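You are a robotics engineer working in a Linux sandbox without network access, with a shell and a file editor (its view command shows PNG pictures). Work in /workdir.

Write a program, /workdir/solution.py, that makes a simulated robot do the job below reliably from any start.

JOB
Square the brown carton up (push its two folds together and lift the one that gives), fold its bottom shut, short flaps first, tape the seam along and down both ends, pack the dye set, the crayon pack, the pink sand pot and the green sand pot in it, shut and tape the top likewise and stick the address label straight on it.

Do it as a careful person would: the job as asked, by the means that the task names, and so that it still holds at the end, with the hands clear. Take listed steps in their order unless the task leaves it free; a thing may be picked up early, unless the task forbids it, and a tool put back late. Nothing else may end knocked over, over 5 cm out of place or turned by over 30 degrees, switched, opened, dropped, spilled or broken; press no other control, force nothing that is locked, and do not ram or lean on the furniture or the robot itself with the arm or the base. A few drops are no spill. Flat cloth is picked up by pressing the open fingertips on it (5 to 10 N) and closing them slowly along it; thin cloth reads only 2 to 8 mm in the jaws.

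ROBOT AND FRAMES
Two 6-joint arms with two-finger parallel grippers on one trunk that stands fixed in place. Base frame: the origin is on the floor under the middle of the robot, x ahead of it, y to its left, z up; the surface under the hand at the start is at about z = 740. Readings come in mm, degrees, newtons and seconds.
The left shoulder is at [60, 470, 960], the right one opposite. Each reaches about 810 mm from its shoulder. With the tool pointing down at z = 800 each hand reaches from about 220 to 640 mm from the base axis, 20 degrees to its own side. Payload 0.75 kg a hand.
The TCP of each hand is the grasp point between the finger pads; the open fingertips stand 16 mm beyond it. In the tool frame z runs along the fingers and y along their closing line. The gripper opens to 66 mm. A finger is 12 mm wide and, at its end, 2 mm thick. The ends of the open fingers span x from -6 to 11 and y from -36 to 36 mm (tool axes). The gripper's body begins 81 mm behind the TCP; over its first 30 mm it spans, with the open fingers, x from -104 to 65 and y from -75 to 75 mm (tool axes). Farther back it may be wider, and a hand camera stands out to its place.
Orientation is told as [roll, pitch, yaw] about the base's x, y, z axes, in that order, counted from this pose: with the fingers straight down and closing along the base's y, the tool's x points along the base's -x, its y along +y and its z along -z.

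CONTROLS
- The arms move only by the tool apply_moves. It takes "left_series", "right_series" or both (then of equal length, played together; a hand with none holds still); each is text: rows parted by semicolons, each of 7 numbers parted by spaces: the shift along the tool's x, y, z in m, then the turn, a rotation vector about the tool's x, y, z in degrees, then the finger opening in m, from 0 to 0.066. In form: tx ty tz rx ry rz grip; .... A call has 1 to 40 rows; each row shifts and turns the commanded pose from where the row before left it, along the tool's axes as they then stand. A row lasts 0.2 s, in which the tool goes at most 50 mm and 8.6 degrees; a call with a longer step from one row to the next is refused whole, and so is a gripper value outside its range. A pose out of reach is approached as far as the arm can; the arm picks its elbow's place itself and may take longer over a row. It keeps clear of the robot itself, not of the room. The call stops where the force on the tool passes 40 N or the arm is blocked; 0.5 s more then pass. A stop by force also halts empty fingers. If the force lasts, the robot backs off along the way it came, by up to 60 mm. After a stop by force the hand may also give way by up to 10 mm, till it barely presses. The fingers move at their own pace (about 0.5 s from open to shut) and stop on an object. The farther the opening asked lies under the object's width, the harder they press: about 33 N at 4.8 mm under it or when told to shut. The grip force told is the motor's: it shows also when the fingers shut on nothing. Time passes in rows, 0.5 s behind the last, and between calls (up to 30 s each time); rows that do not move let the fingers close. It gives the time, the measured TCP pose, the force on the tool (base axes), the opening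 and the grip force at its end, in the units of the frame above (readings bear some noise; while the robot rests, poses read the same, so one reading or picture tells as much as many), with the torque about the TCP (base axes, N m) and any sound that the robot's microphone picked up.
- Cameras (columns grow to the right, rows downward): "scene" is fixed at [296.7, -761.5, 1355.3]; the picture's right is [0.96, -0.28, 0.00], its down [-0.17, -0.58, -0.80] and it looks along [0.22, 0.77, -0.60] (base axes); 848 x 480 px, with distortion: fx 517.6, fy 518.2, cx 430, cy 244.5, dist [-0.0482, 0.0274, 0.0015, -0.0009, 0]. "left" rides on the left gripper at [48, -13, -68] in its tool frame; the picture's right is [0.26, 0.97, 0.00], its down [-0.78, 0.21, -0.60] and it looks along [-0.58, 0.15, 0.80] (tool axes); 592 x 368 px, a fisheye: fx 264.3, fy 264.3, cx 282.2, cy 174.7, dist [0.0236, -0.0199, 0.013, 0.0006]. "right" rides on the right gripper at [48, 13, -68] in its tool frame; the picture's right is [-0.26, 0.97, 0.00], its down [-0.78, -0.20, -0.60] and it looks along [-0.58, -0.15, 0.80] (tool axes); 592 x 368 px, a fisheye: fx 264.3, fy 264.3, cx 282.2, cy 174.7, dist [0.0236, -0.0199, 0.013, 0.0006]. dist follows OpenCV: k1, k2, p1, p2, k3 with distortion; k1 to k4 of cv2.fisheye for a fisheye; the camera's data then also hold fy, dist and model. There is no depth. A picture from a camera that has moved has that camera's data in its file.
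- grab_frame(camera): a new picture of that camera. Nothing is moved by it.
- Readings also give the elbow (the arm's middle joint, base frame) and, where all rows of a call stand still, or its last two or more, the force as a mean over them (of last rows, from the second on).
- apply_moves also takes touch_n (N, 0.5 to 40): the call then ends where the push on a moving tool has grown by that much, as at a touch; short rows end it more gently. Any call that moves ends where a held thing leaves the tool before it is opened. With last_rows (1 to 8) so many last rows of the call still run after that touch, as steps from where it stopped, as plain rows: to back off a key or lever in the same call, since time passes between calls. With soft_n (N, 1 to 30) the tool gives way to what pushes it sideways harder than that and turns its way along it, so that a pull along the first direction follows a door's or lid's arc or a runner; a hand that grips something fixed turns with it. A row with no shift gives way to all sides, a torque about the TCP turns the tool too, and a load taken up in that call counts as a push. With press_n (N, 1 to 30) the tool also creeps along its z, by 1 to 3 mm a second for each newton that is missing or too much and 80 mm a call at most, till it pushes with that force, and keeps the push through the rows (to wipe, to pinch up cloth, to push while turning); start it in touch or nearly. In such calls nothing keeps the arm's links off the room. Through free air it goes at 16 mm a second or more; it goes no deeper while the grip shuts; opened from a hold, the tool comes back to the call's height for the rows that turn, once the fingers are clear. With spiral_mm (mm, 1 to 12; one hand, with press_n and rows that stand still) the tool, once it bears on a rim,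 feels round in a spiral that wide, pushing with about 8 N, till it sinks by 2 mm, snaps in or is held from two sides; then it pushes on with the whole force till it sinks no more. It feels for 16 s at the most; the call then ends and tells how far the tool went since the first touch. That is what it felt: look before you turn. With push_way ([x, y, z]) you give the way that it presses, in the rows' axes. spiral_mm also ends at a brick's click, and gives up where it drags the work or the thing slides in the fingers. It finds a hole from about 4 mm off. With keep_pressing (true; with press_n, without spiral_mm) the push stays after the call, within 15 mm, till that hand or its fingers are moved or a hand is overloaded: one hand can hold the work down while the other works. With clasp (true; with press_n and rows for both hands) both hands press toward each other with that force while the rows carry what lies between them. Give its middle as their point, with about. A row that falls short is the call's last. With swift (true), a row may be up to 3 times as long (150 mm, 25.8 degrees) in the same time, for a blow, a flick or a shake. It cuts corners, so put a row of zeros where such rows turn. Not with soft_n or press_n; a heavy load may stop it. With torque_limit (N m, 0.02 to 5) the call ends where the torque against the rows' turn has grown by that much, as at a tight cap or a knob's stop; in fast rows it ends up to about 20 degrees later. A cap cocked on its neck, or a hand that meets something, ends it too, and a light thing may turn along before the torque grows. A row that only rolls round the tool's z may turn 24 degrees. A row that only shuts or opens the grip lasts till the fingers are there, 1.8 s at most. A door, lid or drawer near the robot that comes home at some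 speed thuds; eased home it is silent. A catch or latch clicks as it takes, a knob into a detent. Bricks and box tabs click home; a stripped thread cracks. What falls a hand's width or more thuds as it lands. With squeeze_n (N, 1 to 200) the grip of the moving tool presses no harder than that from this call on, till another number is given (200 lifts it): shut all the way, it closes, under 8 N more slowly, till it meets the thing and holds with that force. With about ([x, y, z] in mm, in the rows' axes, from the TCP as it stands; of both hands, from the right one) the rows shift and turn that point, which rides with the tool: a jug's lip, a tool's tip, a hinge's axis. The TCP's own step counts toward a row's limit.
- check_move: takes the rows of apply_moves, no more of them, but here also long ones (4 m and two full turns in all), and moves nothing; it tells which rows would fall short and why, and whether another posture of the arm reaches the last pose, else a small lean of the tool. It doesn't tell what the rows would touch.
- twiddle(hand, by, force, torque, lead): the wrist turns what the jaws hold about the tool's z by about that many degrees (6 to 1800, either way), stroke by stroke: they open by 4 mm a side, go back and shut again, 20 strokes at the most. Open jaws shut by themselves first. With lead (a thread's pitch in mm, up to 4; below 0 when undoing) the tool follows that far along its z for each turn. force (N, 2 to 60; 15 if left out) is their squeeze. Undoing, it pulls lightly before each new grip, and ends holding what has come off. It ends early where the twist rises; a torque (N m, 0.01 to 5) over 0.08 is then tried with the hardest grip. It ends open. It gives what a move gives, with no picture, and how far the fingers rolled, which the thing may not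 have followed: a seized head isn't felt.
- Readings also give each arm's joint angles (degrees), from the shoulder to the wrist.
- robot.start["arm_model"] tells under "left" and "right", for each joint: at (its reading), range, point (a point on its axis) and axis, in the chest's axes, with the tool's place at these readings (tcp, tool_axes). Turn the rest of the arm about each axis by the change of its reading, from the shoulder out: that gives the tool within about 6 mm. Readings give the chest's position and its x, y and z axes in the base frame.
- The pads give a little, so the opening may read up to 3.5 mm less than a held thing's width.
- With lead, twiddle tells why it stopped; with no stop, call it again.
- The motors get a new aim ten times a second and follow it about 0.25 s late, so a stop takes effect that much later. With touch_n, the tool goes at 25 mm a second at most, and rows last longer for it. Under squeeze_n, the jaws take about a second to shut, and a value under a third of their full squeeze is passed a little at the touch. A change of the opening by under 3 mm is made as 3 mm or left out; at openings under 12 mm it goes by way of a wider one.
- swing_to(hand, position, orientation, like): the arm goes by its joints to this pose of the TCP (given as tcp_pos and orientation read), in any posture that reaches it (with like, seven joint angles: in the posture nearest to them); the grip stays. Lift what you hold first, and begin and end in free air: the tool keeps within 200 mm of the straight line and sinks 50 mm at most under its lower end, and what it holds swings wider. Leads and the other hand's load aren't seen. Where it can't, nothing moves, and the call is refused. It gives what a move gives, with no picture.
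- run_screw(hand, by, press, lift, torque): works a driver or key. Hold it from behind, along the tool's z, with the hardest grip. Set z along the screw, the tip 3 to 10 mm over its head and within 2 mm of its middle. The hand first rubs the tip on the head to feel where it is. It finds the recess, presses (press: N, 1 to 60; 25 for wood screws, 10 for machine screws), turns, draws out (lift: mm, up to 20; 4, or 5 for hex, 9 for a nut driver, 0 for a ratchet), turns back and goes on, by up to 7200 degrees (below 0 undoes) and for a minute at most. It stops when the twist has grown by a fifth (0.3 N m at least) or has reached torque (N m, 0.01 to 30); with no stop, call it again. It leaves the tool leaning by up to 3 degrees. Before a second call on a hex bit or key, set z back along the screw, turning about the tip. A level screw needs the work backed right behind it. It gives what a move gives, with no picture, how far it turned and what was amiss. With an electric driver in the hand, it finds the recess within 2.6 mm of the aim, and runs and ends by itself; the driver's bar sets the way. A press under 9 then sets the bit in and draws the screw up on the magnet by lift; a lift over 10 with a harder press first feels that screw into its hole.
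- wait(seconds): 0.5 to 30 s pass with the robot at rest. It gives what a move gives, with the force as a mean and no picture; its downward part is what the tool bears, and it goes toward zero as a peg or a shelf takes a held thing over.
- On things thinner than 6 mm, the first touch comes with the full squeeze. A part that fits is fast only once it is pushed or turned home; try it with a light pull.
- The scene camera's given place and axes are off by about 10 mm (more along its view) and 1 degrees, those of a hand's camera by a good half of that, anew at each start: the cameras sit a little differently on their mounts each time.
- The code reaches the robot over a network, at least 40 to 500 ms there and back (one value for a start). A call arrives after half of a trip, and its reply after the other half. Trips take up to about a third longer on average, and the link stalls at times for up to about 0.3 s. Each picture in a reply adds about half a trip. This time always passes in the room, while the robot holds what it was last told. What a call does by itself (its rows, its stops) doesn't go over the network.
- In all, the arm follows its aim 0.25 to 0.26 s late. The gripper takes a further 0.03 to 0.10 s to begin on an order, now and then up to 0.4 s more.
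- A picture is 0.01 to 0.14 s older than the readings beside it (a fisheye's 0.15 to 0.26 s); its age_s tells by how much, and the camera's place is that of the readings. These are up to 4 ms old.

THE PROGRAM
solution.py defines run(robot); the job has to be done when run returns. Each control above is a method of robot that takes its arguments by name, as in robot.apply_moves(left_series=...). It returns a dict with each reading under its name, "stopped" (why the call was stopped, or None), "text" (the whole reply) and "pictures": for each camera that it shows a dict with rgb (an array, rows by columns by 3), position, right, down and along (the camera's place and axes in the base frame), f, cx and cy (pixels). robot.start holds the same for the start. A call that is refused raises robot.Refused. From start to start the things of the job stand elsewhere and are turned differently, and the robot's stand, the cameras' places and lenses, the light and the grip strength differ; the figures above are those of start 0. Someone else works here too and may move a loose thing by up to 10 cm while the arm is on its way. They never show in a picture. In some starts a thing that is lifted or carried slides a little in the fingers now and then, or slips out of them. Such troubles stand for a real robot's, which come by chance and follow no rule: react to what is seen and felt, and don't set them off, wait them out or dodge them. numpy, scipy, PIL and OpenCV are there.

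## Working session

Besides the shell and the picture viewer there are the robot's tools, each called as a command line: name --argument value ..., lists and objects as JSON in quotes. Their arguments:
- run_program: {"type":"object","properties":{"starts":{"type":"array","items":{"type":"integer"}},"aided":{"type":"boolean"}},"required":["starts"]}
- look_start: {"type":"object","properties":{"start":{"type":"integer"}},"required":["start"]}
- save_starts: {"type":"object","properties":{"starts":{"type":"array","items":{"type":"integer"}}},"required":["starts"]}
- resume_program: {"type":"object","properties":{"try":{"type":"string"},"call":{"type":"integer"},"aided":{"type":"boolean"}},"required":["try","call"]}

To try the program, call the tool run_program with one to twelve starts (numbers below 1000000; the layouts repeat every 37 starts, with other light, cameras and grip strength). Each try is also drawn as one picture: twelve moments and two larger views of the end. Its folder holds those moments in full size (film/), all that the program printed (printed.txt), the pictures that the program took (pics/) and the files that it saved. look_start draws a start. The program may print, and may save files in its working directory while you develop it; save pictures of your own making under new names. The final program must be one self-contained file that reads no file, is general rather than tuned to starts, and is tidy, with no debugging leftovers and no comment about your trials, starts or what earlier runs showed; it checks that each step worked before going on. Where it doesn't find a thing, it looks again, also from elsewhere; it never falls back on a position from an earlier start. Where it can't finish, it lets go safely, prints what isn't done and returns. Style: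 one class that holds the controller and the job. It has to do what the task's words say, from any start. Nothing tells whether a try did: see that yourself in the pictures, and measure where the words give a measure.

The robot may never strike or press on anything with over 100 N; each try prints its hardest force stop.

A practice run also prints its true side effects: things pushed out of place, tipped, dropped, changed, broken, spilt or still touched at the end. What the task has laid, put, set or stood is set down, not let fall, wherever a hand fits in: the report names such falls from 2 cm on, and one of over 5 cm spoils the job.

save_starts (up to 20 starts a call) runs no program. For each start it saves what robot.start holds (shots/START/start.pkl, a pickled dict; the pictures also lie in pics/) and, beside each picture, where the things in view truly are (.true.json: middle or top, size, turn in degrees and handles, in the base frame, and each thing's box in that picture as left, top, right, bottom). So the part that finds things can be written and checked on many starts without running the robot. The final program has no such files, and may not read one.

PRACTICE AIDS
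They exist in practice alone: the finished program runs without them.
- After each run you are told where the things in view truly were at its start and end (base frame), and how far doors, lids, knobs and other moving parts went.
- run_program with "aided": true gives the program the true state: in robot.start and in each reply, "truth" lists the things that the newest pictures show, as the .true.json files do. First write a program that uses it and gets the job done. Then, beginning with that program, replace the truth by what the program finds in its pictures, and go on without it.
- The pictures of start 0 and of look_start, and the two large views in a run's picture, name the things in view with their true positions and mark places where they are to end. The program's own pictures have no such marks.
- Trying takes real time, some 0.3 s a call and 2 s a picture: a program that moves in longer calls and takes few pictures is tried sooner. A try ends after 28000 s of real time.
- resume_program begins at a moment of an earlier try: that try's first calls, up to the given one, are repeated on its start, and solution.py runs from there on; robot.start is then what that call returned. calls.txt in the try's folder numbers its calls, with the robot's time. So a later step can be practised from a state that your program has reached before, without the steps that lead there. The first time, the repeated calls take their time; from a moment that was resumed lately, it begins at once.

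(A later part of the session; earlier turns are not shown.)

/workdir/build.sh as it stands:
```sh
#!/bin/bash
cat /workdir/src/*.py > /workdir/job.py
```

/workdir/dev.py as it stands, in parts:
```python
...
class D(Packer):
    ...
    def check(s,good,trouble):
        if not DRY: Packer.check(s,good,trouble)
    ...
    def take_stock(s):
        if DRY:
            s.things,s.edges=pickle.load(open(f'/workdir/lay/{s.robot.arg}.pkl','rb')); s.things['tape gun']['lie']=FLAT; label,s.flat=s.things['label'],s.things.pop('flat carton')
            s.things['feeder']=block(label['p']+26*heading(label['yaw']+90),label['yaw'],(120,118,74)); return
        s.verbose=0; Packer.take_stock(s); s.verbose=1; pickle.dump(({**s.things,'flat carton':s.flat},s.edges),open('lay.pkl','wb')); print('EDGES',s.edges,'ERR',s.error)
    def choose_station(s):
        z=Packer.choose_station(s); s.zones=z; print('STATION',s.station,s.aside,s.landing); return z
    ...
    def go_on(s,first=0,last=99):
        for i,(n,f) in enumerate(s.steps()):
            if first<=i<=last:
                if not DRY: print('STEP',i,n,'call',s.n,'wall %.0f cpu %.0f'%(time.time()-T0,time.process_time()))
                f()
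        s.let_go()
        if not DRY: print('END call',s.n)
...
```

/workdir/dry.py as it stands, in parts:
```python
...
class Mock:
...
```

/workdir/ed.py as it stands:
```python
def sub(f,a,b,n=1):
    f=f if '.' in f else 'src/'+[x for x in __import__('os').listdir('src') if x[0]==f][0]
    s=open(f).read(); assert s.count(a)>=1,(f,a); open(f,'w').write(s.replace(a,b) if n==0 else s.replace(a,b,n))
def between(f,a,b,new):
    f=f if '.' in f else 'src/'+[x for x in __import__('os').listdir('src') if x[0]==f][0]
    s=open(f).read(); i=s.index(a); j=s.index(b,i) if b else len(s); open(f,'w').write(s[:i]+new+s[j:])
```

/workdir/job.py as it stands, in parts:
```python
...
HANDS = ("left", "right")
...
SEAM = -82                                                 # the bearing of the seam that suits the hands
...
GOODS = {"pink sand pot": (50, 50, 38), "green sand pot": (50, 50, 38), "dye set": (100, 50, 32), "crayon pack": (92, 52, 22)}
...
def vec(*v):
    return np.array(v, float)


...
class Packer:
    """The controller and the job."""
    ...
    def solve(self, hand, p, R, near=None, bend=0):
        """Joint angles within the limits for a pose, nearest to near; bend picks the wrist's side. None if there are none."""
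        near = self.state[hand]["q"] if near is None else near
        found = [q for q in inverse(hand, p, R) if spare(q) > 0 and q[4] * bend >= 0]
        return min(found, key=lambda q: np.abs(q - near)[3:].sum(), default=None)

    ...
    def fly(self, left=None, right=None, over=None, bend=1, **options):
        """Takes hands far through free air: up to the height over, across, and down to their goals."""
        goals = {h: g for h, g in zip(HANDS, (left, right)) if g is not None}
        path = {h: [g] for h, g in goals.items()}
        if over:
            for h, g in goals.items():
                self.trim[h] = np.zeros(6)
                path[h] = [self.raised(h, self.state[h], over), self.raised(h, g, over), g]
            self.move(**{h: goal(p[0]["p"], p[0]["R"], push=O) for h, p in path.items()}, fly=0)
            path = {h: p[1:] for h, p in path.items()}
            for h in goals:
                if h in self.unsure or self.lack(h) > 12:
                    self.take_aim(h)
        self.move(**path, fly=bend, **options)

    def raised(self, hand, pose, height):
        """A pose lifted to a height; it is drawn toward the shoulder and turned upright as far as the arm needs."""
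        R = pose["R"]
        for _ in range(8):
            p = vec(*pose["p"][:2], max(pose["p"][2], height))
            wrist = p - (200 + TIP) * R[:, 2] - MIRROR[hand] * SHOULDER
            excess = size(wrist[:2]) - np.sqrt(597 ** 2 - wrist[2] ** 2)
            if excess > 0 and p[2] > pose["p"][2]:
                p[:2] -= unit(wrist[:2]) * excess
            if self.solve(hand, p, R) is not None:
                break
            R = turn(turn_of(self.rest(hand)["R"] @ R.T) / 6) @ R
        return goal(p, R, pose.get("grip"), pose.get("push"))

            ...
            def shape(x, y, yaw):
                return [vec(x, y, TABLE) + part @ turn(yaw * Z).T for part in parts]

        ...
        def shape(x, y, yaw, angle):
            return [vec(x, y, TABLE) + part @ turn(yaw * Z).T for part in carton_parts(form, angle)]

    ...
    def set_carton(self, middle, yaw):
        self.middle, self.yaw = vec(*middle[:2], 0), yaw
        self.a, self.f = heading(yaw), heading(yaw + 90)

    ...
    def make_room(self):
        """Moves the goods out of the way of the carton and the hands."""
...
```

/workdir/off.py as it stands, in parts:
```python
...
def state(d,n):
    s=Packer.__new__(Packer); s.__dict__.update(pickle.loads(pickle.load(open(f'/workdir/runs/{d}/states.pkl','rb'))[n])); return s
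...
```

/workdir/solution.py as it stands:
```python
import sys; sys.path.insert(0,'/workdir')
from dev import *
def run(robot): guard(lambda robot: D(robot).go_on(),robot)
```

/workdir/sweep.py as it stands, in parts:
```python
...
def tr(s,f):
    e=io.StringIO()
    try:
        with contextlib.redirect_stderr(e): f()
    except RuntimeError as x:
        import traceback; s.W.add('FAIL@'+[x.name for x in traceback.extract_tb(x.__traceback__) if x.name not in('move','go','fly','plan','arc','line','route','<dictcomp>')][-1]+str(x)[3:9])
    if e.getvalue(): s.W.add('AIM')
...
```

```bash
cd /workdir && export OMP_NUM_THREADS=1 && cat sweep.py dry.py; cat > t.py <<'E'
import os; os.environ['DRY']='1'; os.environ['JIT']='1'
from sweep import *
s=D(Mock('10')); s.W=set(); s.take_stock(); s.check=lambda g,t:None
s.make_room(); print({k:(v['p'][:2],round(v['yaw'])) for k,v in s.things.items()})
try: s.go_on(2,9)
except Exception: traceback.print_exc(); print({h:(s.state[h]['p'],s.state[h]['q']) for h in HANDS})
E
python3 t.py 2>&1 | tail -32 | cut -c1-220
```

```text
import sys,os; sys.path.insert(0,'/workdir')
from dry import *
from dev import *
from multiprocessing import Pool
import io,contextlib
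def fresh():
    s=D(Mock('9')); s.W=set(); s.things={'tape gun':block(vec(440,-560,TABLE),10,SIZES['tape gun'],lie=FLAT)}; s.gun_home=s.things['tape gun']; return s
def tr(s,f):
    e=io.StringIO()
    try:
        with contextlib.redirect_stderr(e): f()
    except RuntimeError as x:
        import traceback; s.W.add('FAIL@'+[x.name for x in traceback.extract_tb(x.__traceback__) if x.name not in('move','go','fly','plan','arc','line','route','<dictcomp>')][-1]+str(x)[3:9])
    if e.getvalue(): s.W.add('AIM')
def station(a):
    x,y,yaw=a; W=set()
    for side in('bottom','top'):
        for st in ('shut','tape'):
            s=fresh(); s.set_carton(vec(x,y),yaw); s.station=s.middle
            tr(s,lambda:getattr(s,st)(side)); W|={side[0]+':'+w for w in s.W}
    s=fresh(); s.set_carton(vec(x,y),yaw); tr(s,lambda:s.turn_over(s.middle)); W|=s.W
    return a,W
def flat(a):
    x,y,yaw=a; s=fresh(); s.set_carton(vec(x,y,0)-75*heading(yaw),yaw); tr(s,s.square_up); tr(s,lambda:s.find_carton('lying',45))
    tr(s,lambda:s.stand_up(45,vec(378,-5,0)+120*heading(-82),-82)); tr(s,lambda:s.find_carton('standing',45)); tr(s,lambda:s.lock_square(120))
    return a,s.W
if __name__=='__main__':
    R=Pool(2).map(eval(sys.argv[2]),eval(sys.argv[1])); common=set.intersection(*[w for _,w in R]); print('ALL',sorted(common))
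    for a,W in R: print(a,'; '.join(sorted(W-common)).replace('HANDS NEAR','HN').replace('left','l').replace('right','r').replace('STRETCHED','STR').replace('find_carton','fc').replace('tape_half','th').replace('spin_carton','spin'))
"""kinematic dry run of solution.py: python3 dry.py [start|state]"""
import sys,pickle,json,runpy,os
os.environ['DRY']='1'; sys.path.insert(0,'/workdir'); os.system('bash /workdir/build.sh')
from job import *
from lib import rpy,ori
class Mock:
    class Refused(Exception): pass
    def __init__(s,arg):
        s.arg=arg
        s.shot=pickle.load(open('/workdir/shots/9/start.pkl','rb'))
        if arg.isdigit():
            s.shot=pickle.load(open(f'/workdir/shots/{arg}/start.pkl','rb')); s.start=dict(s.shot); T=[]
            for c in ('scene','left','right'): T+=json.load(open(f'/workdir/shots/{arg}/pics/000_{c}.true.json'))['things']
            s.start['truth']=T
        else:
            import dev; d=dev.load_state((arg.split('/')[0],int(arg.split('/')[1])) if '/' in arg else arg); s.start=d.get('r') or d['reply']; s.start['truth']=list(d['T'].values())
        s.r=dict(s.start); s.r['stopped']=None; s.r.pop('truth'); s.r.pop('heard',None)
        s.P={h:(vec(*s.r[h+'_tcp_pos']),ori(s.r[h+'_orientation'])) for h in HANDS}
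        if not arg.isdigit(): s.P=dict(d.get('cmd') or d['aim'])
        s.Q={h:np.delete(vec(*s.r[h+'_joint angles']),2) for h in HANDS}
    def apply_moves(s,**kw):
        s.r=dict(s.r); n=0
        for h in HANDS:
            if h+'_series' in kw:
                p,R=s.P[h]; rows=kw[h+'_series'].split(';'); n=len(rows)
                for row in rows:
                    v=vec(*map(float,row.split())); p=p+R@v[:3]*1000; R=R@turn(v[3:6]); q=Packer.follow(None,h,p+TIP*R[:,2],R,s.Q[h])
                    if q is None: print('DRY: aim out of reach',h,p,file=sys.stderr)
                    else: s.Q[h]=q
                s.P[h]=(p,R); s.r[h+'_tcp_pos']=list(p); s.r[h+'_orientation']=list(rpy(R)); s.r[h+'_joint angles']=list(np.insert(s.Q[h],2,0))
        s.r['time_s']+=n*.2+.8; s.r['stopped']=None
        return s.r
    def swing_to(s,hand,position,orientation,like):
        s.P[hand]=(vec(*position),ori(orientation)); return s.apply_moves(**{hand+'_series':'0 0 0 0 0 0 0'})
    def wait(s,seconds): s.r['time_s']+=seconds; return s.r
    def grab_frame(s,camera): return {'pictures':{camera:s.shot['pictures'][camera]}}
if __name__!='__main__': raise_=None
else:
  os.makedirs('/tmp/dry',exist_ok=True); os.chdir('/tmp/dry')
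  m=Mock(sys.argv[1] if len(sys.argv)>1 else '9'); t0=m.r['time_s']
  try: runpy.run_path("/workdir/solution.py")["run"](m)
  except RuntimeError as e:
      import traceback; print("FAIL",e,[f"{x.name}:{x.lineno}" for x in traceback.extract_tb(e.__traceback__)][1:5])
  print('dry ok, time',m.r['time_s']-t0,file=sys.stderr)
    File "/workdir/job.py", line 1431, in take_label
    self.check(any(self.hover(hand, "label", lambda label: self.peel(label, dip, *hold)[0], 960) for _ in range(2)),
               ~~~^^^^^^^^^^^^^^^^^^^^^^^^^^^^^^^^^^^^^^^^^^^^^^^^^^^^^^^^^^^^^^^^^^^^^^^^^^^^^^^^^^^^^^^^^^^^^^^^^
  File "/workdir/job.py", line 1431, in <genexpr>
    self.check(any(self.hover(hand, "label", lambda label: self.peel(label, dip, *hold)[0], 960) for _ in range(2)),
                   ~~~~~~~~~~^^^^^^^^^^^^^^^^^^^^^^^^^^^^^^^^^^^^^^^^^^^^^^^^^^^^^^^^^^^^^^^^^^^
  File "/workdir/job.py", line 736, in hover
    self.fly(**{**{h: self.rest(h) for h in HANDS if not self.state[h]["push"].any()}, hand: before}, over=over, hold=2)
    ~~~~~~~~^^^^^^^^^^^^^^^^^^^^^^^^^^^^^^^^^^^^^^^^^^^^^^^^^^^^^^^^^^^^^^^^^^^^^^^^^^^^^^^^^^^^^^^^^^^^^^^^^^^^^^^^^^^^
  File "/workdir/job.py", line 507, in fly
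    self.move(**path, fly=bend, **options)
    ~~~~~~~~~^^^^^^^^^^^^^^^^^^^^^^^^^^^^^
  File "/workdir/job.py", line 404, in move
    states = self.plan({h: p for h, p in zip(HANDS, (left, right)) if p is not None}, step, spin, fly)
  File "/workdir/dev.py", line 35, in plan
    S=Packer.plan(s,paths,*a,**k)
  File "/workdir/job.py", line 378, in plan
    qs = route(h, 8)
  File "/workdir/job.py", line 374, in route
    return self.line(h, *ends[h], n) if straight[h] else self.arc(h, *ends[h], n, fly or 0)
                                                         ~~~~~~~~^^^^^^^^^^^^^^^^^^^^^^^^^^
  File "/workdir/job.py", line 351, in arc
    raise RuntimeError(f"the {hand} hand can't reach {np.round(b['p'])}")
RuntimeError: the left hand can't reach [486.  33. 960.]
PLACE [ 347.3 -293.   -89. ] -> [ 380. -180.  -83.]
STATION [350. -50.   0.] 50 -50
PARKED crayon pack [348. 289.] [515. 318.]
PARKED pink sand pot [359.  71.] [355. 318.]
PARKED green sand pot [421. 173.] [435. 238.]
PARKED dye set [237. 104.] [555. 218.]
{'pink sand pot': (array([355., 318.]), -7), 'green sand pot': (array([435., 238.]), -252), 'dye set': (array([555., 218.]), -167), 'crayon pack': (array([515., 318.]), -198), 'tape gun': (array([ 394., -596.]), 10), 'la
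{'left': (array([347.2, -12.7, 960. ]), array([ 54.3,  23.9,  77.5,  15.9,  54.6, -34.9])), 'right': (array([ 311.6, -246.2,  960. ]), array([ 19.6,  -9.3, 125.7,  42.2,  60.7, -39.6]))}
```

```bash
cd /workdir && export OMP_NUM_THREADS=1 && cat > e1.py <<'E'
from ed import *
sub('d','self.raised(h, g, over), g]','self.raised(h, g, over, bend), g]')
sub('d','def raised(self, hand, pose, height):','def raised(self, hand, pose, height, bend=0):')
sub('d','            if self.solve(hand, p, R) is not None:','            if self.solve(hand, p, R, bend=bend) is not None:')
E
python3 e1.py; bash build.sh; cat > t2.py <<'E'
import os; os.environ['DRY']='1'; os.environ['JIT']='1'
from sweep import *
def one(a):
    i,k=a; os.environ['SEED']=str(k); rg=np.random.default_rng(i*100+k)
    s=D(Mock(str(i))); s.W=set(); s.take_stock(); s.check=lambda g,t:None if g or 'no hand' not in t else Packer.check(s,g,'   '+t[6:])
    d=vec(*rg.uniform(-7,7,2),0); y=rg.uniform(-2,2)
    for n in('label','feeder'): s.things[n]['p']=s.things[n]['p']+d; s.things[n]['yaw']+=y
    for n in GOODS: del s.things[n]
    with contextlib.redirect_stdout(io.StringIO()):
        s.choose_station(); s.set_carton(s.station+vec(4,0,0),SEAM+2); s.fly(*map(s.rest,HANDS),over=1020)
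        tr(s,lambda:s.go_on(9,9))
    return a,s.W
if __name__=='__main__':
    for a,W in Pool(2).map(one,list(product(range(37),range(5))),1):
        W={w for w in W if not w.startswith('HANDS NEAR 10')}
        if W: print(a,'; '.join(sorted(W)))
E
time python3 t2.py | cut -c1-200
```

```text
(3, 2) left SINGULAR@press
(10, 1) left LIMIT@stick_label
(17, 4) left SINGULAR@stick_label
(20, 3) left LIMIT@stick_label
(20, 4) left LIMIT@take_label
(33, 2) left SINGULAR@press; left SINGULAR@stick_label
(35, 1) left LIMIT@stick_label
real	4m23.727s
user	8m37.004s
sys	0m0.255s
```

```bash
cd /workdir && cp solution.py devsol.py && cp job.py solution.py
cat devsol.py
```

```text
import sys; sys.path.insert(0,'/workdir')
from dev import *
def run(robot): guard(lambda robot: D(robot).go_on(),robot)
```

run_program --starts '[124]'

```text
start 124: the program ran to its end; ended at 1269 s after 626 calls; force stops 0; side effects: none; picture: runs/088_start124/film.png
truly, at the start (base frame, mm): brown carton middle [341.0, -85.0, 742.0], turned -91.0 degrees; dye set middle [307.0, 91.0, 756.0], turned 5.0 degrees; brown carton inside top [299.0, -84.0, 818.0], turned -91.0 degrees; crayon pack middle [332.0, 319.0, 751.0], turned 116.0 degrees; sand pot middle [348.0, 181.0, 759.0], turned -3.0 degrees; sand pot middle [525.0, 30.0, 759.0], turned -3.0 degrees; address label middle [440.0, 242.0, 815.0], turned -106.0 degrees; label feeder middle [465.0, 235.0, 777.0], turned -106.0 degrees; brown carton back top flap middle [424.0, -236.0, 751.0], turned to 0.0 degrees (shut 90.0, open 0.0); brown carton front top flap middle [427.0, -86.0, 742.0], turned to 0.0 degrees (shut 90.0, open 0.0); brown carton back wall middle [338.0, -235.0, 751.0], turned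 to 178.0 degrees (shut 90.0, open 0.0); brown carton left top flap middle [424.0, -51.0, 748.0], turned to 0.0 degrees (shut 90.0, open 0.0); brown carton left wall middle [341.0, -50.0, 748.0], turned to 2.0 degrees (shut 90.0, open 0.0); brown carton back bottom flap middle [251.0, -233.0, 751.0], turned to 0.0 degrees (shut 90.0, open 0.0); brown carton front bottom flap middle [254.0, -83.0, 742.0], turned to 0.0 degrees (shut 90.0, open 0.0); brown carton left bottom flap middle [259.0, -48.0, 748.0], turned to 0.0 degrees (shut 90.0, open 0.0)
truly, at the end (base frame, mm): brown carton middle [423.0, -27.0, 790.0], turned -77.0 degrees; address label middle [315.0, -59.0, 840.0], turned -167.0 degrees; label feeder middle [465.0, 235.0, 777.0], turned -106.0 degrees; brown carton right top flap middle [364.0, -119.0, 832.0], turned to 93.3 degrees (shut 90.0, open 0.0); brown carton right wall middle [373.0, -156.0, 790.0], turned to 87.5 degrees (shut 90.0, open 0.0); red tape gun middle [446.0, -549.0, 769.0], turned 11.0 degrees; brown carton back top flap middle [312.0, -59.0, 838.0], turned to 90.3 degrees (shut 90.0, open 0.0); brown carton front top flap middle [385.0, -35.0, 838.0], turned to 90.3 degrees (shut 90.0, open 0.0); brown carton left wall middle [323.0, 62.0, 790.0], turned to 87.5 degrees (shut 90.0, open 0.0); brown carton left top flap middle [333.0, 25.0, 834.0], turned to 90.2 degrees (shut 90.0, open 0.0); brown carton back wall middle [274.0, -67.0, 790.0], turned to 92.5 degrees (shut 90.0, open 0.0); leaflet middle [769.0, -170.0, 873.0], turned -102.0 degrees
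truly, parts that move: brown carton back top flap turns from 90 (shut) to 0 (open) degrees: 0 at the start, -1.2 to 90.4 on the way, 90.3 at the end; brown carton front top flap turns from 90 (shut) to 0 (open) degrees: 0 at the start, 0 to 90.4 on the way, 90.3 at the end; brown carton back wall turns from 90 (shut) to 0 (open) degrees: 178 at the start, 77.2 to 178 on the way, 92.5 at the end; brown carton left top flap turns from 90 (shut) to 0 (open) degrees: 0 at the start, -2.1 to 147.5 on the way, 90.2 at the end; brown carton left wall turns from 90 (shut) to 0 (open) degrees: 2 at the start, 2 to 102.8 on the way, 87.5 at the end; brown carton back bottom flap turns from 90 (shut) to 0 (open) degrees: 0 at the start, -14.6 to 90.4 on the way, 90 at the end; brown carton front bottom flap turns from 90 (shut) to 0 (open) degrees: 0 at the start, -1.9 to 90.5 on the way, 90 at the end; brown carton left bottom flap turns from 90 (shut) to 0 (open) degrees: 0 at the start, -0.1 to 156.9 on the way, 89.7 at the end
That didn't work: stopped in row 19 (right hand): the held thing left the tool; the commanded pose is now the measured one
That didn't work: stopped in row 6 (right hand): the held thing left the tool; the commanded pose is now the measured one
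The carton is packed, taped and labelled.
```

View /workdir/runs/088_start124/film.png

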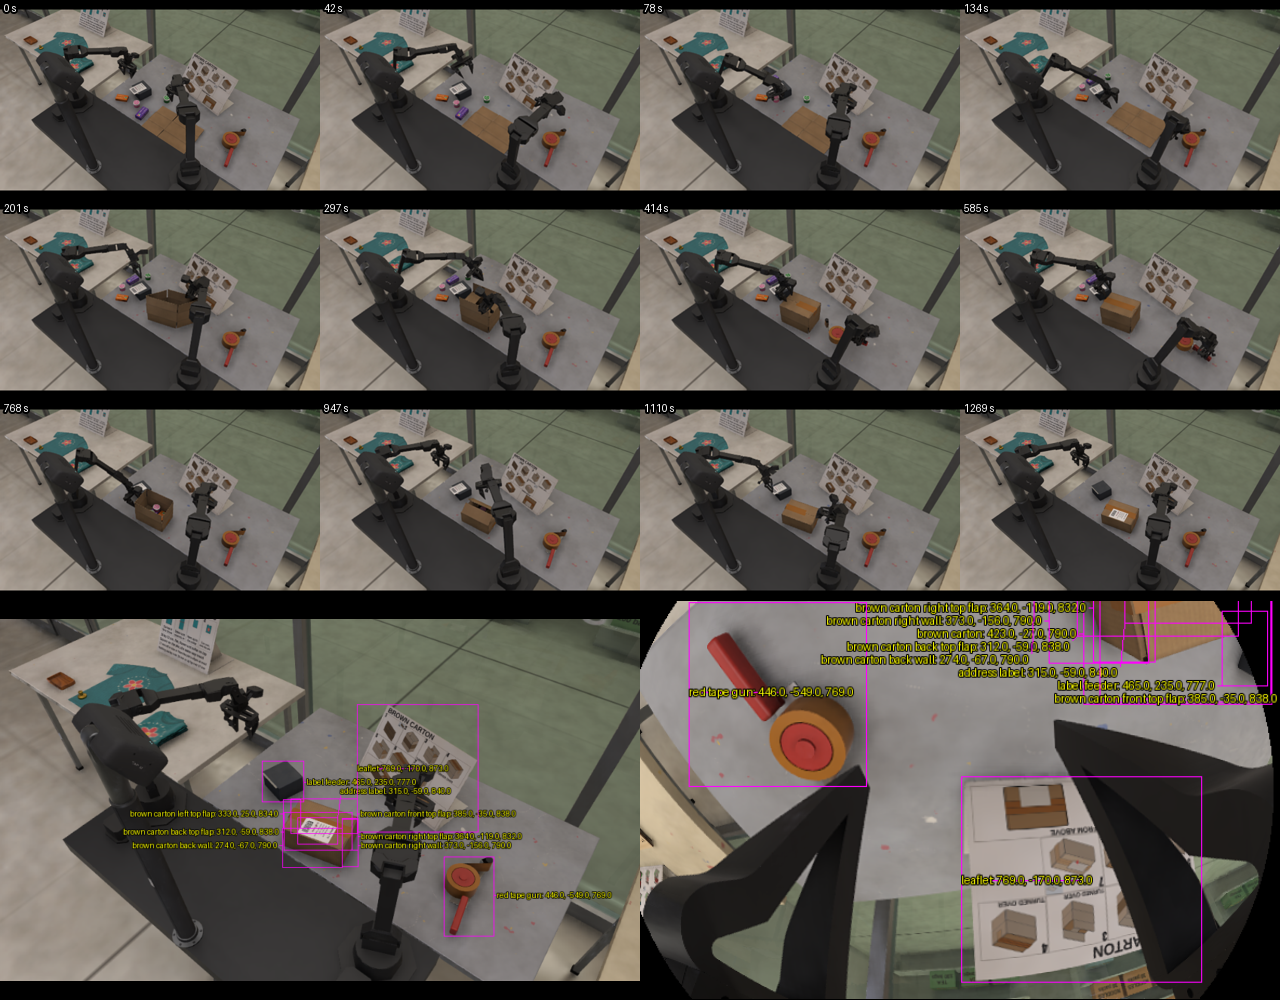

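```bash
cd /workdir; ls runs/088_start124/film | tail -4; ls runs/088_start124/pics | tail -8; head -5 runs/088_start124/calls.txt | cut -c1-200; grep -n "left the tool" runs/088_start124/calls.txt | cut -c1-200
```

```text
08_768s.png
09_947s.png
10_1110s.png
11_1269s.png
648_right.json
648_right.png
651_left.json
651_left.png
679_left.json
679_left.png
680_right.json
680_right.png
1 1.0 s apply_moves
2 1.8 s swing_to
3 2.5 s swing_to
4 5.7 s apply_moves
5 5.8 s grab_frame
```

```bash
cd /workdir; ls runs/088_start124/film
```

```text
00_0s.png
01_42s.png
02_78s.png
03_134s.png
04_201s.png
05_297s.png
06_414s.png
07_585s.png
08_768s.png
09_947s.png
10_1110s.png
11_1269s.png
```

```bash
cd /workdir && python3 -c "
import cv2,numpy as np,glob
for f in sorted(glob.glob('runs/088_start124/film/*')): print(f,cv2.imread(f).shape)
a=cv2.imread('runs/088_start124/pics/679_left.png'); b=cv2.imread('runs/088_start124/pics/680_right.png')
c=cv2.imread('runs/088_start124/film.png')[780:1000,940:1230]; c=cv2.resize(c[::-1,::-1],None,fx=1.67,fy=1.67,interpolation=cv2.INTER_CUBIC)
c=cv2.copyMakeBorder(c,0,368-c.shape[0],0,0,0)
cv2.imwrite('v/a.png',np.hstack([a,b,c]))"
```

```text
runs/088_start124/film/00_0s.png (400, 640, 3)
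runs/088_start124/film/01_42s.png (400, 640, 3)
runs/088_start124/film/02_78s.png (400, 640, 3)
runs/088_start124/film/03_134s.png (400, 640, 3)
runs/088_start124/film/04_201s.png (400, 640, 3)
runs/088_start124/film/05_297s.png (400, 640, 3)
runs/088_start124/film/06_414s.png (400, 640, 3)
runs/088_start124/film/07_585s.png (400, 640, 3)
runs/088_start124/film/08_768s.png (400, 640, 3)
runs/088_start124/film/09_947s.png (400, 640, 3)
runs/088_start124/film/10_1110s.png (400, 640, 3)
runs/088_start124/film/11_1269s.png (400, 640, 3)
```

View /workdir/v/a.png

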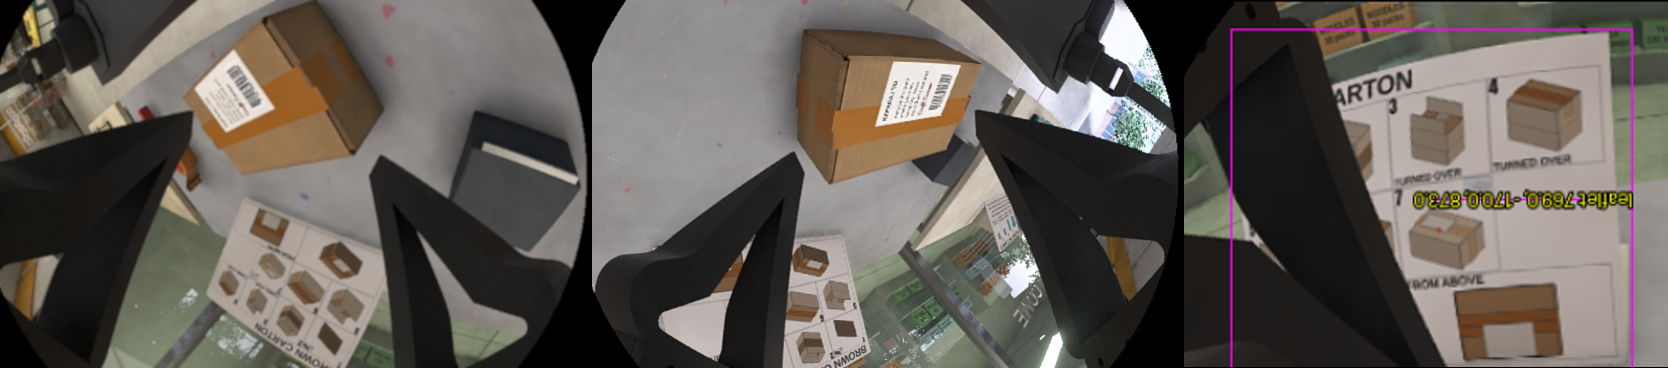

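```bash
cd /workdir && cp devsol.py solution.py
```

```text
(no output)
```

run_program --starts '[29,30,31,32,35,36,89,57,85,74,77,43]' --aided true

```text
start 29: the program ran to its end; ended at 227 s after 117 calls; force stops 0; side effects: none; picture: runs/089_start29/film.png
truly, at the start (base frame, mm): brown carton middle [410.0, -75.0, 742.0], turned -90.0 degrees; dye set middle [587.0, 20.0, 756.0], turned 109.0 degrees; brown carton inside top [368.0, -75.0, 818.0], turned -90.0 degrees; crayon pack middle [451.0, 151.0, 751.0], turned 112.0 degrees; sand pot middle [357.0, 195.0, 759.0], turned -26.0 degrees; sand pot middle [303.0, 110.0, 759.0], turned -174.0 degrees; address label middle [555.0, 190.0, 815.0], turned -90.0 degrees; brown carton left bottom flap middle [328.0, -40.0, 748.0], turned to 0.0 degrees (shut 90.0, open 0.0); brown carton front bottom flap middle [324.0, -75.0, 742.0], turned to 0.0 degrees (shut 90.0, open 0.0); brown carton left wall middle [410.0, -40.0, 748.0], turned to 2.0 degrees (shut 90.0, open 0.0); brown carton back bottom flap middle [324.0, -225.0, 751.0], turned to 0.0 degrees (shut 90.0, open 0.0); brown carton back wall middle [410.0, -225.0, 751.0], turned to 178.0 degrees (shut 90.0, open 0.0); brown carton left top flap middle [492.0, -40.0, 748.0], turned to 0.0 degrees (shut 90.0, open 0.0); brown carton front top flap middle [496.0, -75.0, 742.0], turned to 0.0 degrees (shut 90.0, open 0.0); brown carton right bottom flap middle [328.0, -260.0, 744.0], turned to -0.0 degrees (shut 90.0, open 0.0); brown carton right wall middle [410.0, -260.0, 744.0], turned to 2.0 degrees (shut 90.0, open 0.0)
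truly, at the end (base frame, mm): dye set middle [613.0, 56.0, 756.0], turned 113.0 degrees; brown carton inside top [368.0, -75.0, 818.0], turned -90.0 degrees; crayon pack middle [532.0, 415.0, 751.0], turned 131.0 degrees; sand pot middle [395.0, 448.0, 759.0], turned 162.0 degrees; sand pot middle [376.0, 350.0, 759.0], turned -25.0 degrees; address label middle [555.0, 190.0, 815.0], turned -90.0 degrees; brown carton right wall middle [410.0, -260.0, 744.0], turned to 2.0 degrees (shut 90.0, open 0.0); brown carton back wall middle [410.0, -225.0, 751.0], turned to 178.0 degrees (shut 90.0, open 0.0); brown carton right bottom flap middle [328.0, -260.0, 744.0], turned to -0.0 degrees (shut 90.0, open 0.0); brown carton right top flap middle [493.0, -260.0, 744.0], turned to -0.0 degrees (shut 90.0, open 0.0); brown carton back bottom flap middle [324.0, -225.0, 751.0], turned to 0.0 degrees (shut 90.0, open 0.0); red tape gun middle [444.0, -496.0, 769.0], turned 10.0 degrees; brown carton back top flap middle [496.0, -225.0, 751.0], turned to 0.0 degrees (shut 90.0, open 0.0); brown carton left bottom flap middle [328.0, -40.0, 748.0], turned to 0.0 degrees (shut 90.0, open 0.0); brown carton left wall middle [410.0, -40.0, 748.0], turned to 2.0 degrees (shut 90.0, open 0.0); label feeder middle [581.0, 190.0, 777.0], turned -90.0 degrees
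truly, parts that move: brown carton left bottom flap turns from 90 (shut) to 0 (open) degrees: 0 at the start, 0 to 0 on the way, 0 at the end; brown carton front bottom flap turns from 90 (shut) to 0 (open) degrees: 0 at the start, 0 to 0 on the way, 0 at the end; brown carton left wall turns from 90 (shut) to 0 (open) degrees: 2 at the start, 2 to 2 on the way, 2 at the end; brown carton back bottom flap turns from 90 (shut) to 0 (open) degrees: 0 at the start, 0 to 0 on the way, 0 at the end; brown carton back wall turns from 90 (shut) to 0 (open) degrees: 178 at the start, 178 to 178 on the way, 178 at the end; brown carton left top flap turns from 90 (shut) to 0 (open) degrees: 0 at the start, 0 to 0 on the way, 0 at the end; brown carton front top flap turns from 90 (shut) to 0 (open) degrees: 0 at the start, 0 to 0 on the way, 0 at the end; brown carton right bottom flap turns from 90 (shut) to 0 (open) degrees: -0 at the start, -0 to -0 on the way, -0 at the end

start 30: the program ran to its end; ended at 1503 s after 618 calls; force stops 0; side effects: none; picture: runs/089_start30/film.png
truly, at the start (base frame, mm): dye set middle [444.0, -40.0, 756.0], turned -82.0 degrees; brown carton inside top [425.0, -237.0, 818.0], turned -85.0 degrees; crayon pack middle [434.0, 71.0, 751.0], turned 177.0 degrees; sand pot middle [529.0, 16.0, 759.0], turned 175.0 degrees; sand pot middle [408.0, 233.0, 759.0], turned 179.0 degrees; address label middle [616.0, 40.0, 815.0], turned -91.0 degrees; folded batik t-shirt middle [442.0, 805.0, 771.0], turned -89.0 degrees; folded batik t-shirt middle [445.0, 810.0, 750.0], turned -91.0 degrees; brown carton left bottom flap middle [381.0, -206.0, 748.0], turned to 0.0 degrees (shut 90.0, open 0.0); brown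 carton front bottom flap middle [381.0, -241.0, 742.0], turned to 0.0 degrees (shut 90.0, open 0.0); brown carton left wall middle [463.0, -198.0, 748.0], turned to 2.0 degrees (shut 90.0, open 0.0); brown carton back bottom flap middle [395.0, -390.0, 751.0], turned to 0.0 degrees (shut 90.0, open 0.0); brown carton back wall middle [481.0, -382.0, 751.0], turned to 178.0 degrees (shut 90.0, open 0.0); brown carton left top flap middle [546.0, -190.0, 748.0], turned to 0.0 degrees (shut 90.0, open 0.0); brown carton right bottom flap middle [402.0, -425.0, 744.0], turned to -0.0 degrees (shut 90.0, open 0.0); brown carton front top flap middle [553.0, -225.0, 742.0], turned to 0.0 degrees (shut 90.0, open 0.0)
truly, at the end (base frame, mm): brown carton middle [451.0, 6.0, 790.0], turned -82.0 degrees; address label middle [344.0, -14.0, 840.0], turned -173.0 degrees; brown carton right wall middle [391.0, -118.0, 790.0], turned to 87.4 degrees (shut 90.0, open 0.0); brown carton right top flap middle [384.0, -80.0, 831.0], turned to 94.0 degrees (shut 90.0, open 0.0); brown carton left wall middle [361.0, 104.0, 790.0], turned to 87.4 degrees (shut 90.0, open 0.0); brown carton left top flap middle [367.0, 66.0, 834.0], turned to 90.4 degrees (shut 90.0, open 0.0); brown carton back top flap middle [338.0, -15.0, 838.0], turned to 90.4 degrees (shut 90.0, open 0.0); brown carton right bottom flap middle [384.0, -80.0, 746.0], turned to 90.6 degrees (shut 90.0, open 0.0); brown carton front top flap middle [414.0, 1.0, 838.0], turned to 90.3 degrees (shut 90.0, open 0.0); brown carton back wall middle [300.0, -21.0, 790.0], turned to 92.6 degrees (shut 90.0, open 0.0); red tape gun middle [493.0, -641.0, 769.0], turned 10.0 degrees
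truly, parts that move: brown carton left bottom flap turns from 90 (shut) to 0 (open) degrees: 0 at the start, 0 to 153.9 on the way, 89.7 at the end; brown carton front bottom flap turns from 90 (shut) to 0 (open) degrees: 0 at the start, -1.5 to 90.4 on the way, 90 at the end; brown carton left wall turns from 90 (shut) to 0 (open) degrees: 2 at the start, 2 to 103.6 on the way, 87.4 at the end; brown carton back bottom flap turns from 90 (shut) to 0 (open) degrees: 0 at the start, -10.4 to 90.4 on the way, 90 at the end; brown carton back wall turns from 90 (shut) to 0 (open) degrees: 178 at the start, 76.4 to 178 on the way, 92.6 at the end; brown carton left top flap turns from 90 (shut) to 0 (open) degrees: 0 at the start, -1.8 to 147.4 on the way, 90.4 at the end; brown carton right bottom flap turns from 90 (shut) to 0 (open) degrees: -0 at the start, -0 to 154.6 on the way, 90.6 at the end; brown carton front top flap turns from 90 (shut) to 0 (open) degrees: 0 at the start, -0.2 to 90.3 on the way, 90.3 at the end

start 31: the program ran to its end; ended at 314 s after 159 calls; force stops 0; side effects: party carton back bottom is still touched; party carton right bottom is still touched; picture: runs/089_start31/film.png
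truly, at the start (base frame, mm): brown carton middle [510.0, -125.0, 742.0], turned -90.0 degrees; dye set middle [410.0, 277.0, 756.0], turned -3.0 degrees; brown carton inside top [468.0, -125.0, 818.0], turned -90.0 degrees; crayon pack middle [407.0, 88.0, 751.0], turned -21.0 degrees; sand pot middle [569.0, 52.0, 759.0], turned 45.0 degrees; sand pot middle [547.0, 214.0, 759.0], turned -78.0 degrees; address label middle [655.0, 140.0, 815.0], turned -90.0 degrees; brown carton front bottom flap middle [424.0, -125.0, 742.0], turned to 0.0 degrees (shut 90.0, open 0.0); brown carton back bottom flap middle [424.0, -275.0, 751.0], turned to 0.0 degrees (shut 90.0, open 0.0); brown carton left bottom flap middle [428.0, -90.0, 748.0], turned to 0.0 degrees (shut 90.0, open 0.0); brown carton back wall middle [510.0, -275.0, 751.0], turned to 178.0 degrees (shut 90.0, open 0.0); brown carton left wall middle [510.0, -90.0, 748.0], turned to 2.0 degrees (shut 90.0, open 0.0); brown carton front top flap middle [596.0, -125.0, 742.0], turned to 0.0 degrees (shut 90.0, open 0.0); brown carton left top flap middle [592.0, -90.0, 748.0], turned to 0.0 degrees (shut 90.0, open 0.0); brown carton back top flap middle [596.0, -275.0, 751.0], turned to 0.0 degrees (shut 90.0, open 0.0); folded batik t-shirt middle [492.0, 905.0, 771.0], turned -89.0 degrees
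truly, at the end (base frame, mm): brown carton middle [384.0, -64.0, 864.0], turned -79.0 degrees; dye set middle [413.0, 342.0, 756.0], turned -60.0 degrees; crayon pack middle [526.0, 362.0, 751.0], turned -14.0 degrees; sand pot middle [650.0, 378.0, 759.0], turned 97.0 degrees; sand pot middle [547.0, 214.0, 759.0], turned -78.0 degrees; address label middle [655.0, 140.0, 815.0], turned -90.0 degrees; brown carton right bottom flap middle [482.0, -171.0, 944.0], turned to 21.2 degrees (shut 90.0, open 0.0); brown carton right wall middle [480.0, -185.0, 864.0], turned to 70.5 degrees (shut 90.0, open 0.0); brown carton left bottom flap middle [438.0, 24.0, 945.0], turned to 16.2 degrees (shut 90.0, open 0.0); brown carton back bottom flap middle [539.0, -85.0, 950.0], turned to -5.1 degrees (shut 90.0, open 0.0); brown carton back wall middle [536.0, -86.0, 864.0], turned to 109.5 degrees (shut 90.0, open 0.0); brown carton right top flap middle [480.0, -185.0, 781.0], turned to -0.7 degrees (shut 90.0, open 0.0); brown carton left wall middle [439.0, 35.0, 864.0], turned to 70.5 degrees (shut 90.0, open 0.0); brown carton front bottom flap middle [382.0, -64.0, 950.0], turned to -3.2 degrees (shut 90.0, open 0.0); brown carton back top flap middle [532.0, -86.0, 778.0], turned to 6.2 degrees (shut 90.0, open 0.0); brown carton left top flap middle [439.0, 36.0, 782.0], turned to -0.5 degrees (shut 90.0, open 0.0)
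truly, parts that move: brown carton front bottom flap turns from 90 (shut) to 0 (open) degrees: 0 at the start, -3.3 to 0.1 on the way, -3.2 at the end; brown carton back bottom flap turns from 90 (shut) to 0 (open) degrees: 0 at the start, -10.4 to 8.7 on the way, -5.1 at the end; brown carton left bottom flap turns from 90 (shut) to 0 (open) degrees: 0 at the start, -4.2 to 39.5 on the way, 16.2 at the end; brown carton back wall turns from 90 (shut) to 0 (open) degrees: 178 at the start, 45 to 178 on the way, 109.5 at the end; brown carton left wall turns from 90 (shut) to 0 (open) degrees: 2 at the start, 2 to 135 on the way, 70.5 at the end; brown carton front top flap turns from 90 (shut) to 0 (open) degrees: 0 at the start, 0 to 13.9 on the way, 0 at the end; brown carton left top flap turns from 90 (shut) to 0 (open) degrees: 0 at the start, -6.4 to 0 on the way, -0.5 at the end; brown carton back top flap turns from 90 (shut) to 0 (open) degrees: 0 at the start, -0.7 to 6.6 on the way, 6.2 at the end

start 32: the program ran to its end; ended at 1347 s after 620 calls; force stops 0; side effects: none; picture: runs/089_start32/film.png
truly, at the start (base frame, mm): brown carton middle [403.0, -98.0, 742.0], turned -95.0 degrees; dye set middle [444.0, 84.0, 756.0], turned 164.0 degrees; brown carton inside top [362.0, -95.0, 818.0], turned -95.0 degrees; crayon pack middle [489.0, 225.0, 751.0], turned -165.0 degrees; sand pot middle [289.0, 230.0, 759.0], turned 154.0 degrees; sand pot middle [335.0, 84.0, 759.0], turned -12.0 degrees; address label middle [619.0, 85.0, 815.0], turned -79.0 degrees; brown carton back wall middle [391.0, -248.0, 751.0], turned to 178.0 degrees (shut 90.0, open 0.0); brown carton back bottom flap middle [305.0, -240.0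, 751.0], turned to 0.0 degrees (shut 90.0, open 0.0); brown carton left wall middle [406.0, -63.0, 748.0], turned to 2.0 degrees (shut 90.0, open 0.0); brown carton front bottom flap middle [317.0, -91.0, 742.0], turned to 0.0 degrees (shut 90.0, open 0.0); brown carton back top flap middle [477.0, -255.0, 751.0], turned to 0.0 degrees (shut 90.0, open 0.0); brown carton left bottom flap middle [324.0, -56.0, 748.0], turned to 0.0 degrees (shut 90.0, open 0.0); brown carton front top flap middle [490.0, -106.0, 742.0], turned to 0.0 degrees (shut 90.0, open 0.0); brown carton left top flap middle [489.0, -71.0, 748.0], turned to 0.0 degrees (shut 90.0, open 0.0); label feeder middle [644.0, 90.0, 777.0], turned -79.0 degrees
truly, at the end (base frame, mm): brown carton middle [456.0, 12.0, 790.0], turned -81.0 degrees; address label middle [346.0, -11.0, 840.0], turned -169.0 degrees; brown carton right wall middle [398.0, -114.0, 790.0], turned to 87.5 degrees (shut 90.0, open 0.0); brown carton right top flap middle [391.0, -77.0, 831.0], turned to 94.0 degrees (shut 90.0, open 0.0); brown carton left wall middle [362.0, 107.0, 790.0], turned to 87.5 degrees (shut 90.0, open 0.0); brown carton left top flap middle [370.0, 69.0, 834.0], turned to 90.3 degrees (shut 90.0, open 0.0); red tape gun middle [444.0, -550.0, 769.0], turned 9.0 degrees; brown carton back top flap middle [343.0, -13.0, 838.0], turned to 90.3 degrees (shut 90.0, open 0.0); brown carton right bottom flap middle [391.0, -77.0, 745.0], turned to 89.7 degrees (shut 90.0, open 0.0); brown carton front top flap middle [418.0, 6.0, 838.0], turned to 90.3 degrees (shut 90.0, open 0.0); brown carton back wall middle [305.0, -19.0, 790.0], turned to 92.5 degrees (shut 90.0, open 0.0); label feeder middle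 [644.0, 90.0, 777.0], turned -79.0 degrees; leaflet middle [801.0, -242.0, 873.0], turned -104.0 degrees
truly, parts that move: brown carton back wall turns from 90 (shut) to 0 (open) degrees: 178 at the start, 77 to 178 on the way, 92.5 at the end; brown carton back bottom flap turns from 90 (shut) to 0 (open) degrees: 0 at the start, -12.1 to 90.4 on the way, 90 at the end; brown carton left wall turns from 90 (shut) to 0 (open) degrees: 2 at the start, 2 to 103 on the way, 87.5 at the end; brown carton front bottom flap turns from 90 (shut) to 0 (open) degrees: 0 at the start, -1.5 to 90.5 on the way, 90 at the end; brown carton back top flap turns from 90 (shut) to 0 (open) degrees: 0 at the start, -1.8 to 90.4 on the way, 90.3 at the end; brown carton left bottom flap turns from 90 (shut) to 0 (open) degrees: 0 at the start, 0 to 156.7 on the way, 89.7 at the end; brown carton front top flap turns from 90 (shut) to 0 (open) degrees: 0 at the start, -0.3 to 90.4 on the way, 90.3 at the end; brown carton left top flap turns from 90 (shut) to 0 (open) degrees: 0 at the start, -1.7 to 147.5 on the way, 90.3 at the end

start 35: the program ran to its end; ended at 1580 s after 629 calls; force stops 0; side effects: none; picture: runs/089_start35/film.png
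truly, at the start (base frame, mm): brown carton middle [370.0, -135.0, 742.0], turned -74.0 degrees; dye set middle [298.0, 66.0, 756.0], turned 145.0 degrees; brown carton inside top [330.0, -147.0, 818.0], turned -74.0 degrees; crayon pack middle [411.0, 64.0, 751.0], turned -79.0 degrees; sand pot middle [260.0, 221.0, 759.0], turned 124.0 degrees; sand pot middle [352.0, 166.0, 759.0], turned 0.0 degrees; address label middle [531.0, 205.0, 815.0], turned -63.0 degrees; brown carton left bottom flap middle [281.0, -124.0, 748.0], turned to 0.0 degrees (shut 90.0, open 0.0); brown carton left wall middle [361.0, -101.0, 748.0], turned to 2.0 degrees (shut 90.0, open 0.0); brown carton front bottom flap middle [287.0, -159.0, 742.0], turned to 0.0 degrees (shut 90.0, open 0.0); brown carton left top flap middle [440.0, -79.0, 748.0], turned to 0.0 degrees (shut 90.0, open 0.0); brown carton front top flap middle [453.0, -112.0, 742.0], turned to 0.0 degrees (shut 90.0, open 0.0); brown carton back bottom flap middle [328.0, -303.0, 751.0], turned to 0.0 degrees (shut 90.0, open 0.0); brown carton back wall middle [411.0, -280.0, 751.0], turned to 178.0 degrees (shut 90.0, open 0.0); label feeder middle [554.0, 217.0, 777.0], turned -63.0 degrees; brown carton right bottom flap middle [341.0, -336.0, 744.0], turned to -0.0 degrees (shut 90.0, open 0.0)
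truly, at the end (base frame, mm): brown carton middle [459.0, 4.0, 790.0], turned -80.0 degrees; address label middle [352.0, -14.0, 840.0], turned -170.0 degrees; label feeder middle [554.0, 217.0, 777.0], turned -63.0 degrees; brown carton right top flap middle [396.0, -86.0, 832.0], turned to 93.2 degrees (shut 90.0, open 0.0); brown carton right wall middle [404.0, -123.0, 790.0], turned to 87.4 degrees (shut 90.0, open 0.0); red tape gun middle [444.0, -544.0, 769.0], turned 17.0 degrees; brown carton left wall middle [364.0, 97.0, 790.0], turned to 87.4 degrees (shut 90.0, open 0.0); brown carton left top flap middle [373.0, 60.0, 834.0], turned to 90.6 degrees (shut 90.0, open 0.0); brown carton back top flap middle [347.0, -23.0, 838.0], turned to 90.4 degrees (shut 90.0, open 0.0); brown carton right bottom flap middle [396.0, -86.0, 745.0], turned to 89.7 degrees (shut 90.0, open 0.0); brown carton front top flap middle [422.0, -3.0, 838.0], turned to 90.3 degrees (shut 90.0, open 0.0); brown carton back wall middle [309.0, -30.0, 790.0], turned to 92.6 degrees (shut 90.0, open 0.0)
truly, parts that move: brown carton left bottom flap turns from 90 (shut) to 0 (open) degrees: 0 at the start, 0 to 156.7 on the way, 89.7 at the end; brown carton left wall turns from 90 (shut) to 0 (open) degrees: 2 at the start, 2 to 102.6 on the way, 87.4 at the end; brown carton front bottom flap turns from 90 (shut) to 0 (open) degrees: 0 at the start, -1.4 to 90.5 on the way, 90 at the end; brown carton left top flap turns from 90 (shut) to 0 (open) degrees: 0 at the start, -1.7 to 147.5 on the way, 90.6 at the end; brown carton front top flap turns from 90 (shut) to 0 (open) degrees: 0 at the start, 0 to 90.3 on the way, 90.3 at the end; brown carton back bottom flap turns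 from 90 (shut) to 0 (open) degrees: 0 at the start, -11 to 90.4 on the way, 90 at the end; brown carton back wall turns from 90 (shut) to 0 (open) degrees: 178 at the start, 77.4 to 178 on the way, 92.6 at the end; brown carton right bottom flap turns from 90 (shut) to 0 (open) degrees: -0 at the start, -0 to 155.3 on the way, 89.7 at the end

start 36: the program ran to its end; ended at 1365 s after 585 calls; force stops 0; side effects: none; picture: runs/089_start36/film.png
truly, at the start (base frame, mm): brown carton middle [410.0, -125.0, 742.0], turned -90.0 degrees; dye set middle [272.0, 110.0, 756.0], turned -68.0 degrees; brown carton inside top [368.0, -125.0, 818.0], turned -90.0 degrees; crayon pack middle [443.0, 75.0, 751.0], turned -71.0 degrees; sand pot middle [310.0, 287.0, 759.0], turned 109.0 degrees; sand pot middle [546.0, 22.0, 759.0], turned -73.0 degrees; address label middle [555.0, 140.0, 815.0], turned -90.0 degrees; brown carton left bottom flap middle [328.0, -90.0, 748.0], turned to 0.0 degrees (shut 90.0, open 0.0); brown carton front bottom flap middle [324.0, -125.0, 742.0], turned to 0.0 degrees (shut 90.0, open 0.0); brown carton left wall middle [410.0, -90.0, 748.0], turned to 2.0 degrees (shut 90.0, open 0.0); brown carton back bottom flap middle [324.0, -275.0, 751.0], turned to 0.0 degrees (shut 90.0, open 0.0); brown carton back wall middle [410.0, -275.0, 751.0], turned to 178.0 degrees (shut 90.0, open 0.0); brown carton left top flap middle [492.0, -90.0, 748.0], turned to 0.0 degrees (shut 90.0, open 0.0); brown carton front top flap middle [496.0, -125.0, 742.0], turned to 0.0 degrees (shut 90.0, open 0.0); brown carton back top flap middle [496.0, -275.0, 751.0], turned to 0.0 degrees (shut 90.0, open 0.0); label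 feeder middle [581.0, 140.0, 777.0], turned -90.0 degrees
truly, at the end (base frame, mm): brown carton middle [451.0, 7.0, 790.0], turned -81.0 degrees; address label middle [342.0, -12.0, 840.0], turned -172.0 degrees; brown carton right wall middle [392.0, -118.0, 790.0], turned to 87.4 degrees (shut 90.0, open 0.0); brown carton right top flap middle [385.0, -81.0, 832.0], turned to 93.7 degrees (shut 90.0, open 0.0); brown carton left top flap middle [366.0, 66.0, 834.0], turned to 90.5 degrees (shut 90.0, open 0.0); brown carton left wall middle [359.0, 103.0, 790.0], turned to 87.4 degrees (shut 90.0, open 0.0); red tape gun middle [442.0, -549.0, 769.0], turned 10.0 degrees; label feeder middle [581.0, 140.0, 777.0], turned -90.0 degrees; brown carton back top flap middle [338.0, -16.0, 838.0], turned to 90.4 degrees (shut 90.0, open 0.0); brown carton right bottom flap middle [385.0, -81.0, 745.0], turned to 89.7 degrees (shut 90.0, open 0.0); brown carton front top flap middle [413.0, 1.0, 838.0], turned to 90.3 degrees (shut 90.0, open 0.0); brown carton back wall middle [300.0, -22.0, 790.0], turned to 92.6 degrees (shut 90.0, open 0.0)
truly, parts that move: brown carton left bottom flap turns from 90 (shut) to 0 (open) degrees: 0 at the start, 0 to 153.8 on the way, 89.7 at the end; brown carton front bottom flap turns from 90 (shut) to 0 (open) degrees: 0 at the start, -1.5 to 90.4 on the way, 90 at the end; brown carton left wall turns from 90 (shut) to 0 (open) degrees: 2 at the start, 2 to 103.2 on the way, 87.4 at the end; brown carton back bottom flap turns from 90 (shut) to 0 (open) degrees: 0 at the start, -9.9 to 90.5 on the way, 90 at the end; brown carton back wall turns from 90 (shut) to 0 (open) degrees: 178 at the start, 76.8 to 178 on the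 way, 92.6 at the end; brown carton left top flap turns from 90 (shut) to 0 (open) degrees: 0 at the start, -2 to 147.5 on the way, 90.5 at the end; brown carton front top flap turns from 90 (shut) to 0 (open) degrees: 0 at the start, 0 to 90.4 on the way, 90.3 at the end; brown carton back top flap turns from 90 (shut) to 0 (open) degrees: 0 at the start, -1.8 to 90.4 on the way, 90.4 at the end

start 89: the program ran to its end; ended at 1320 s after 567 calls; force stops 0; side effects: none; picture: runs/089_start89/film.png
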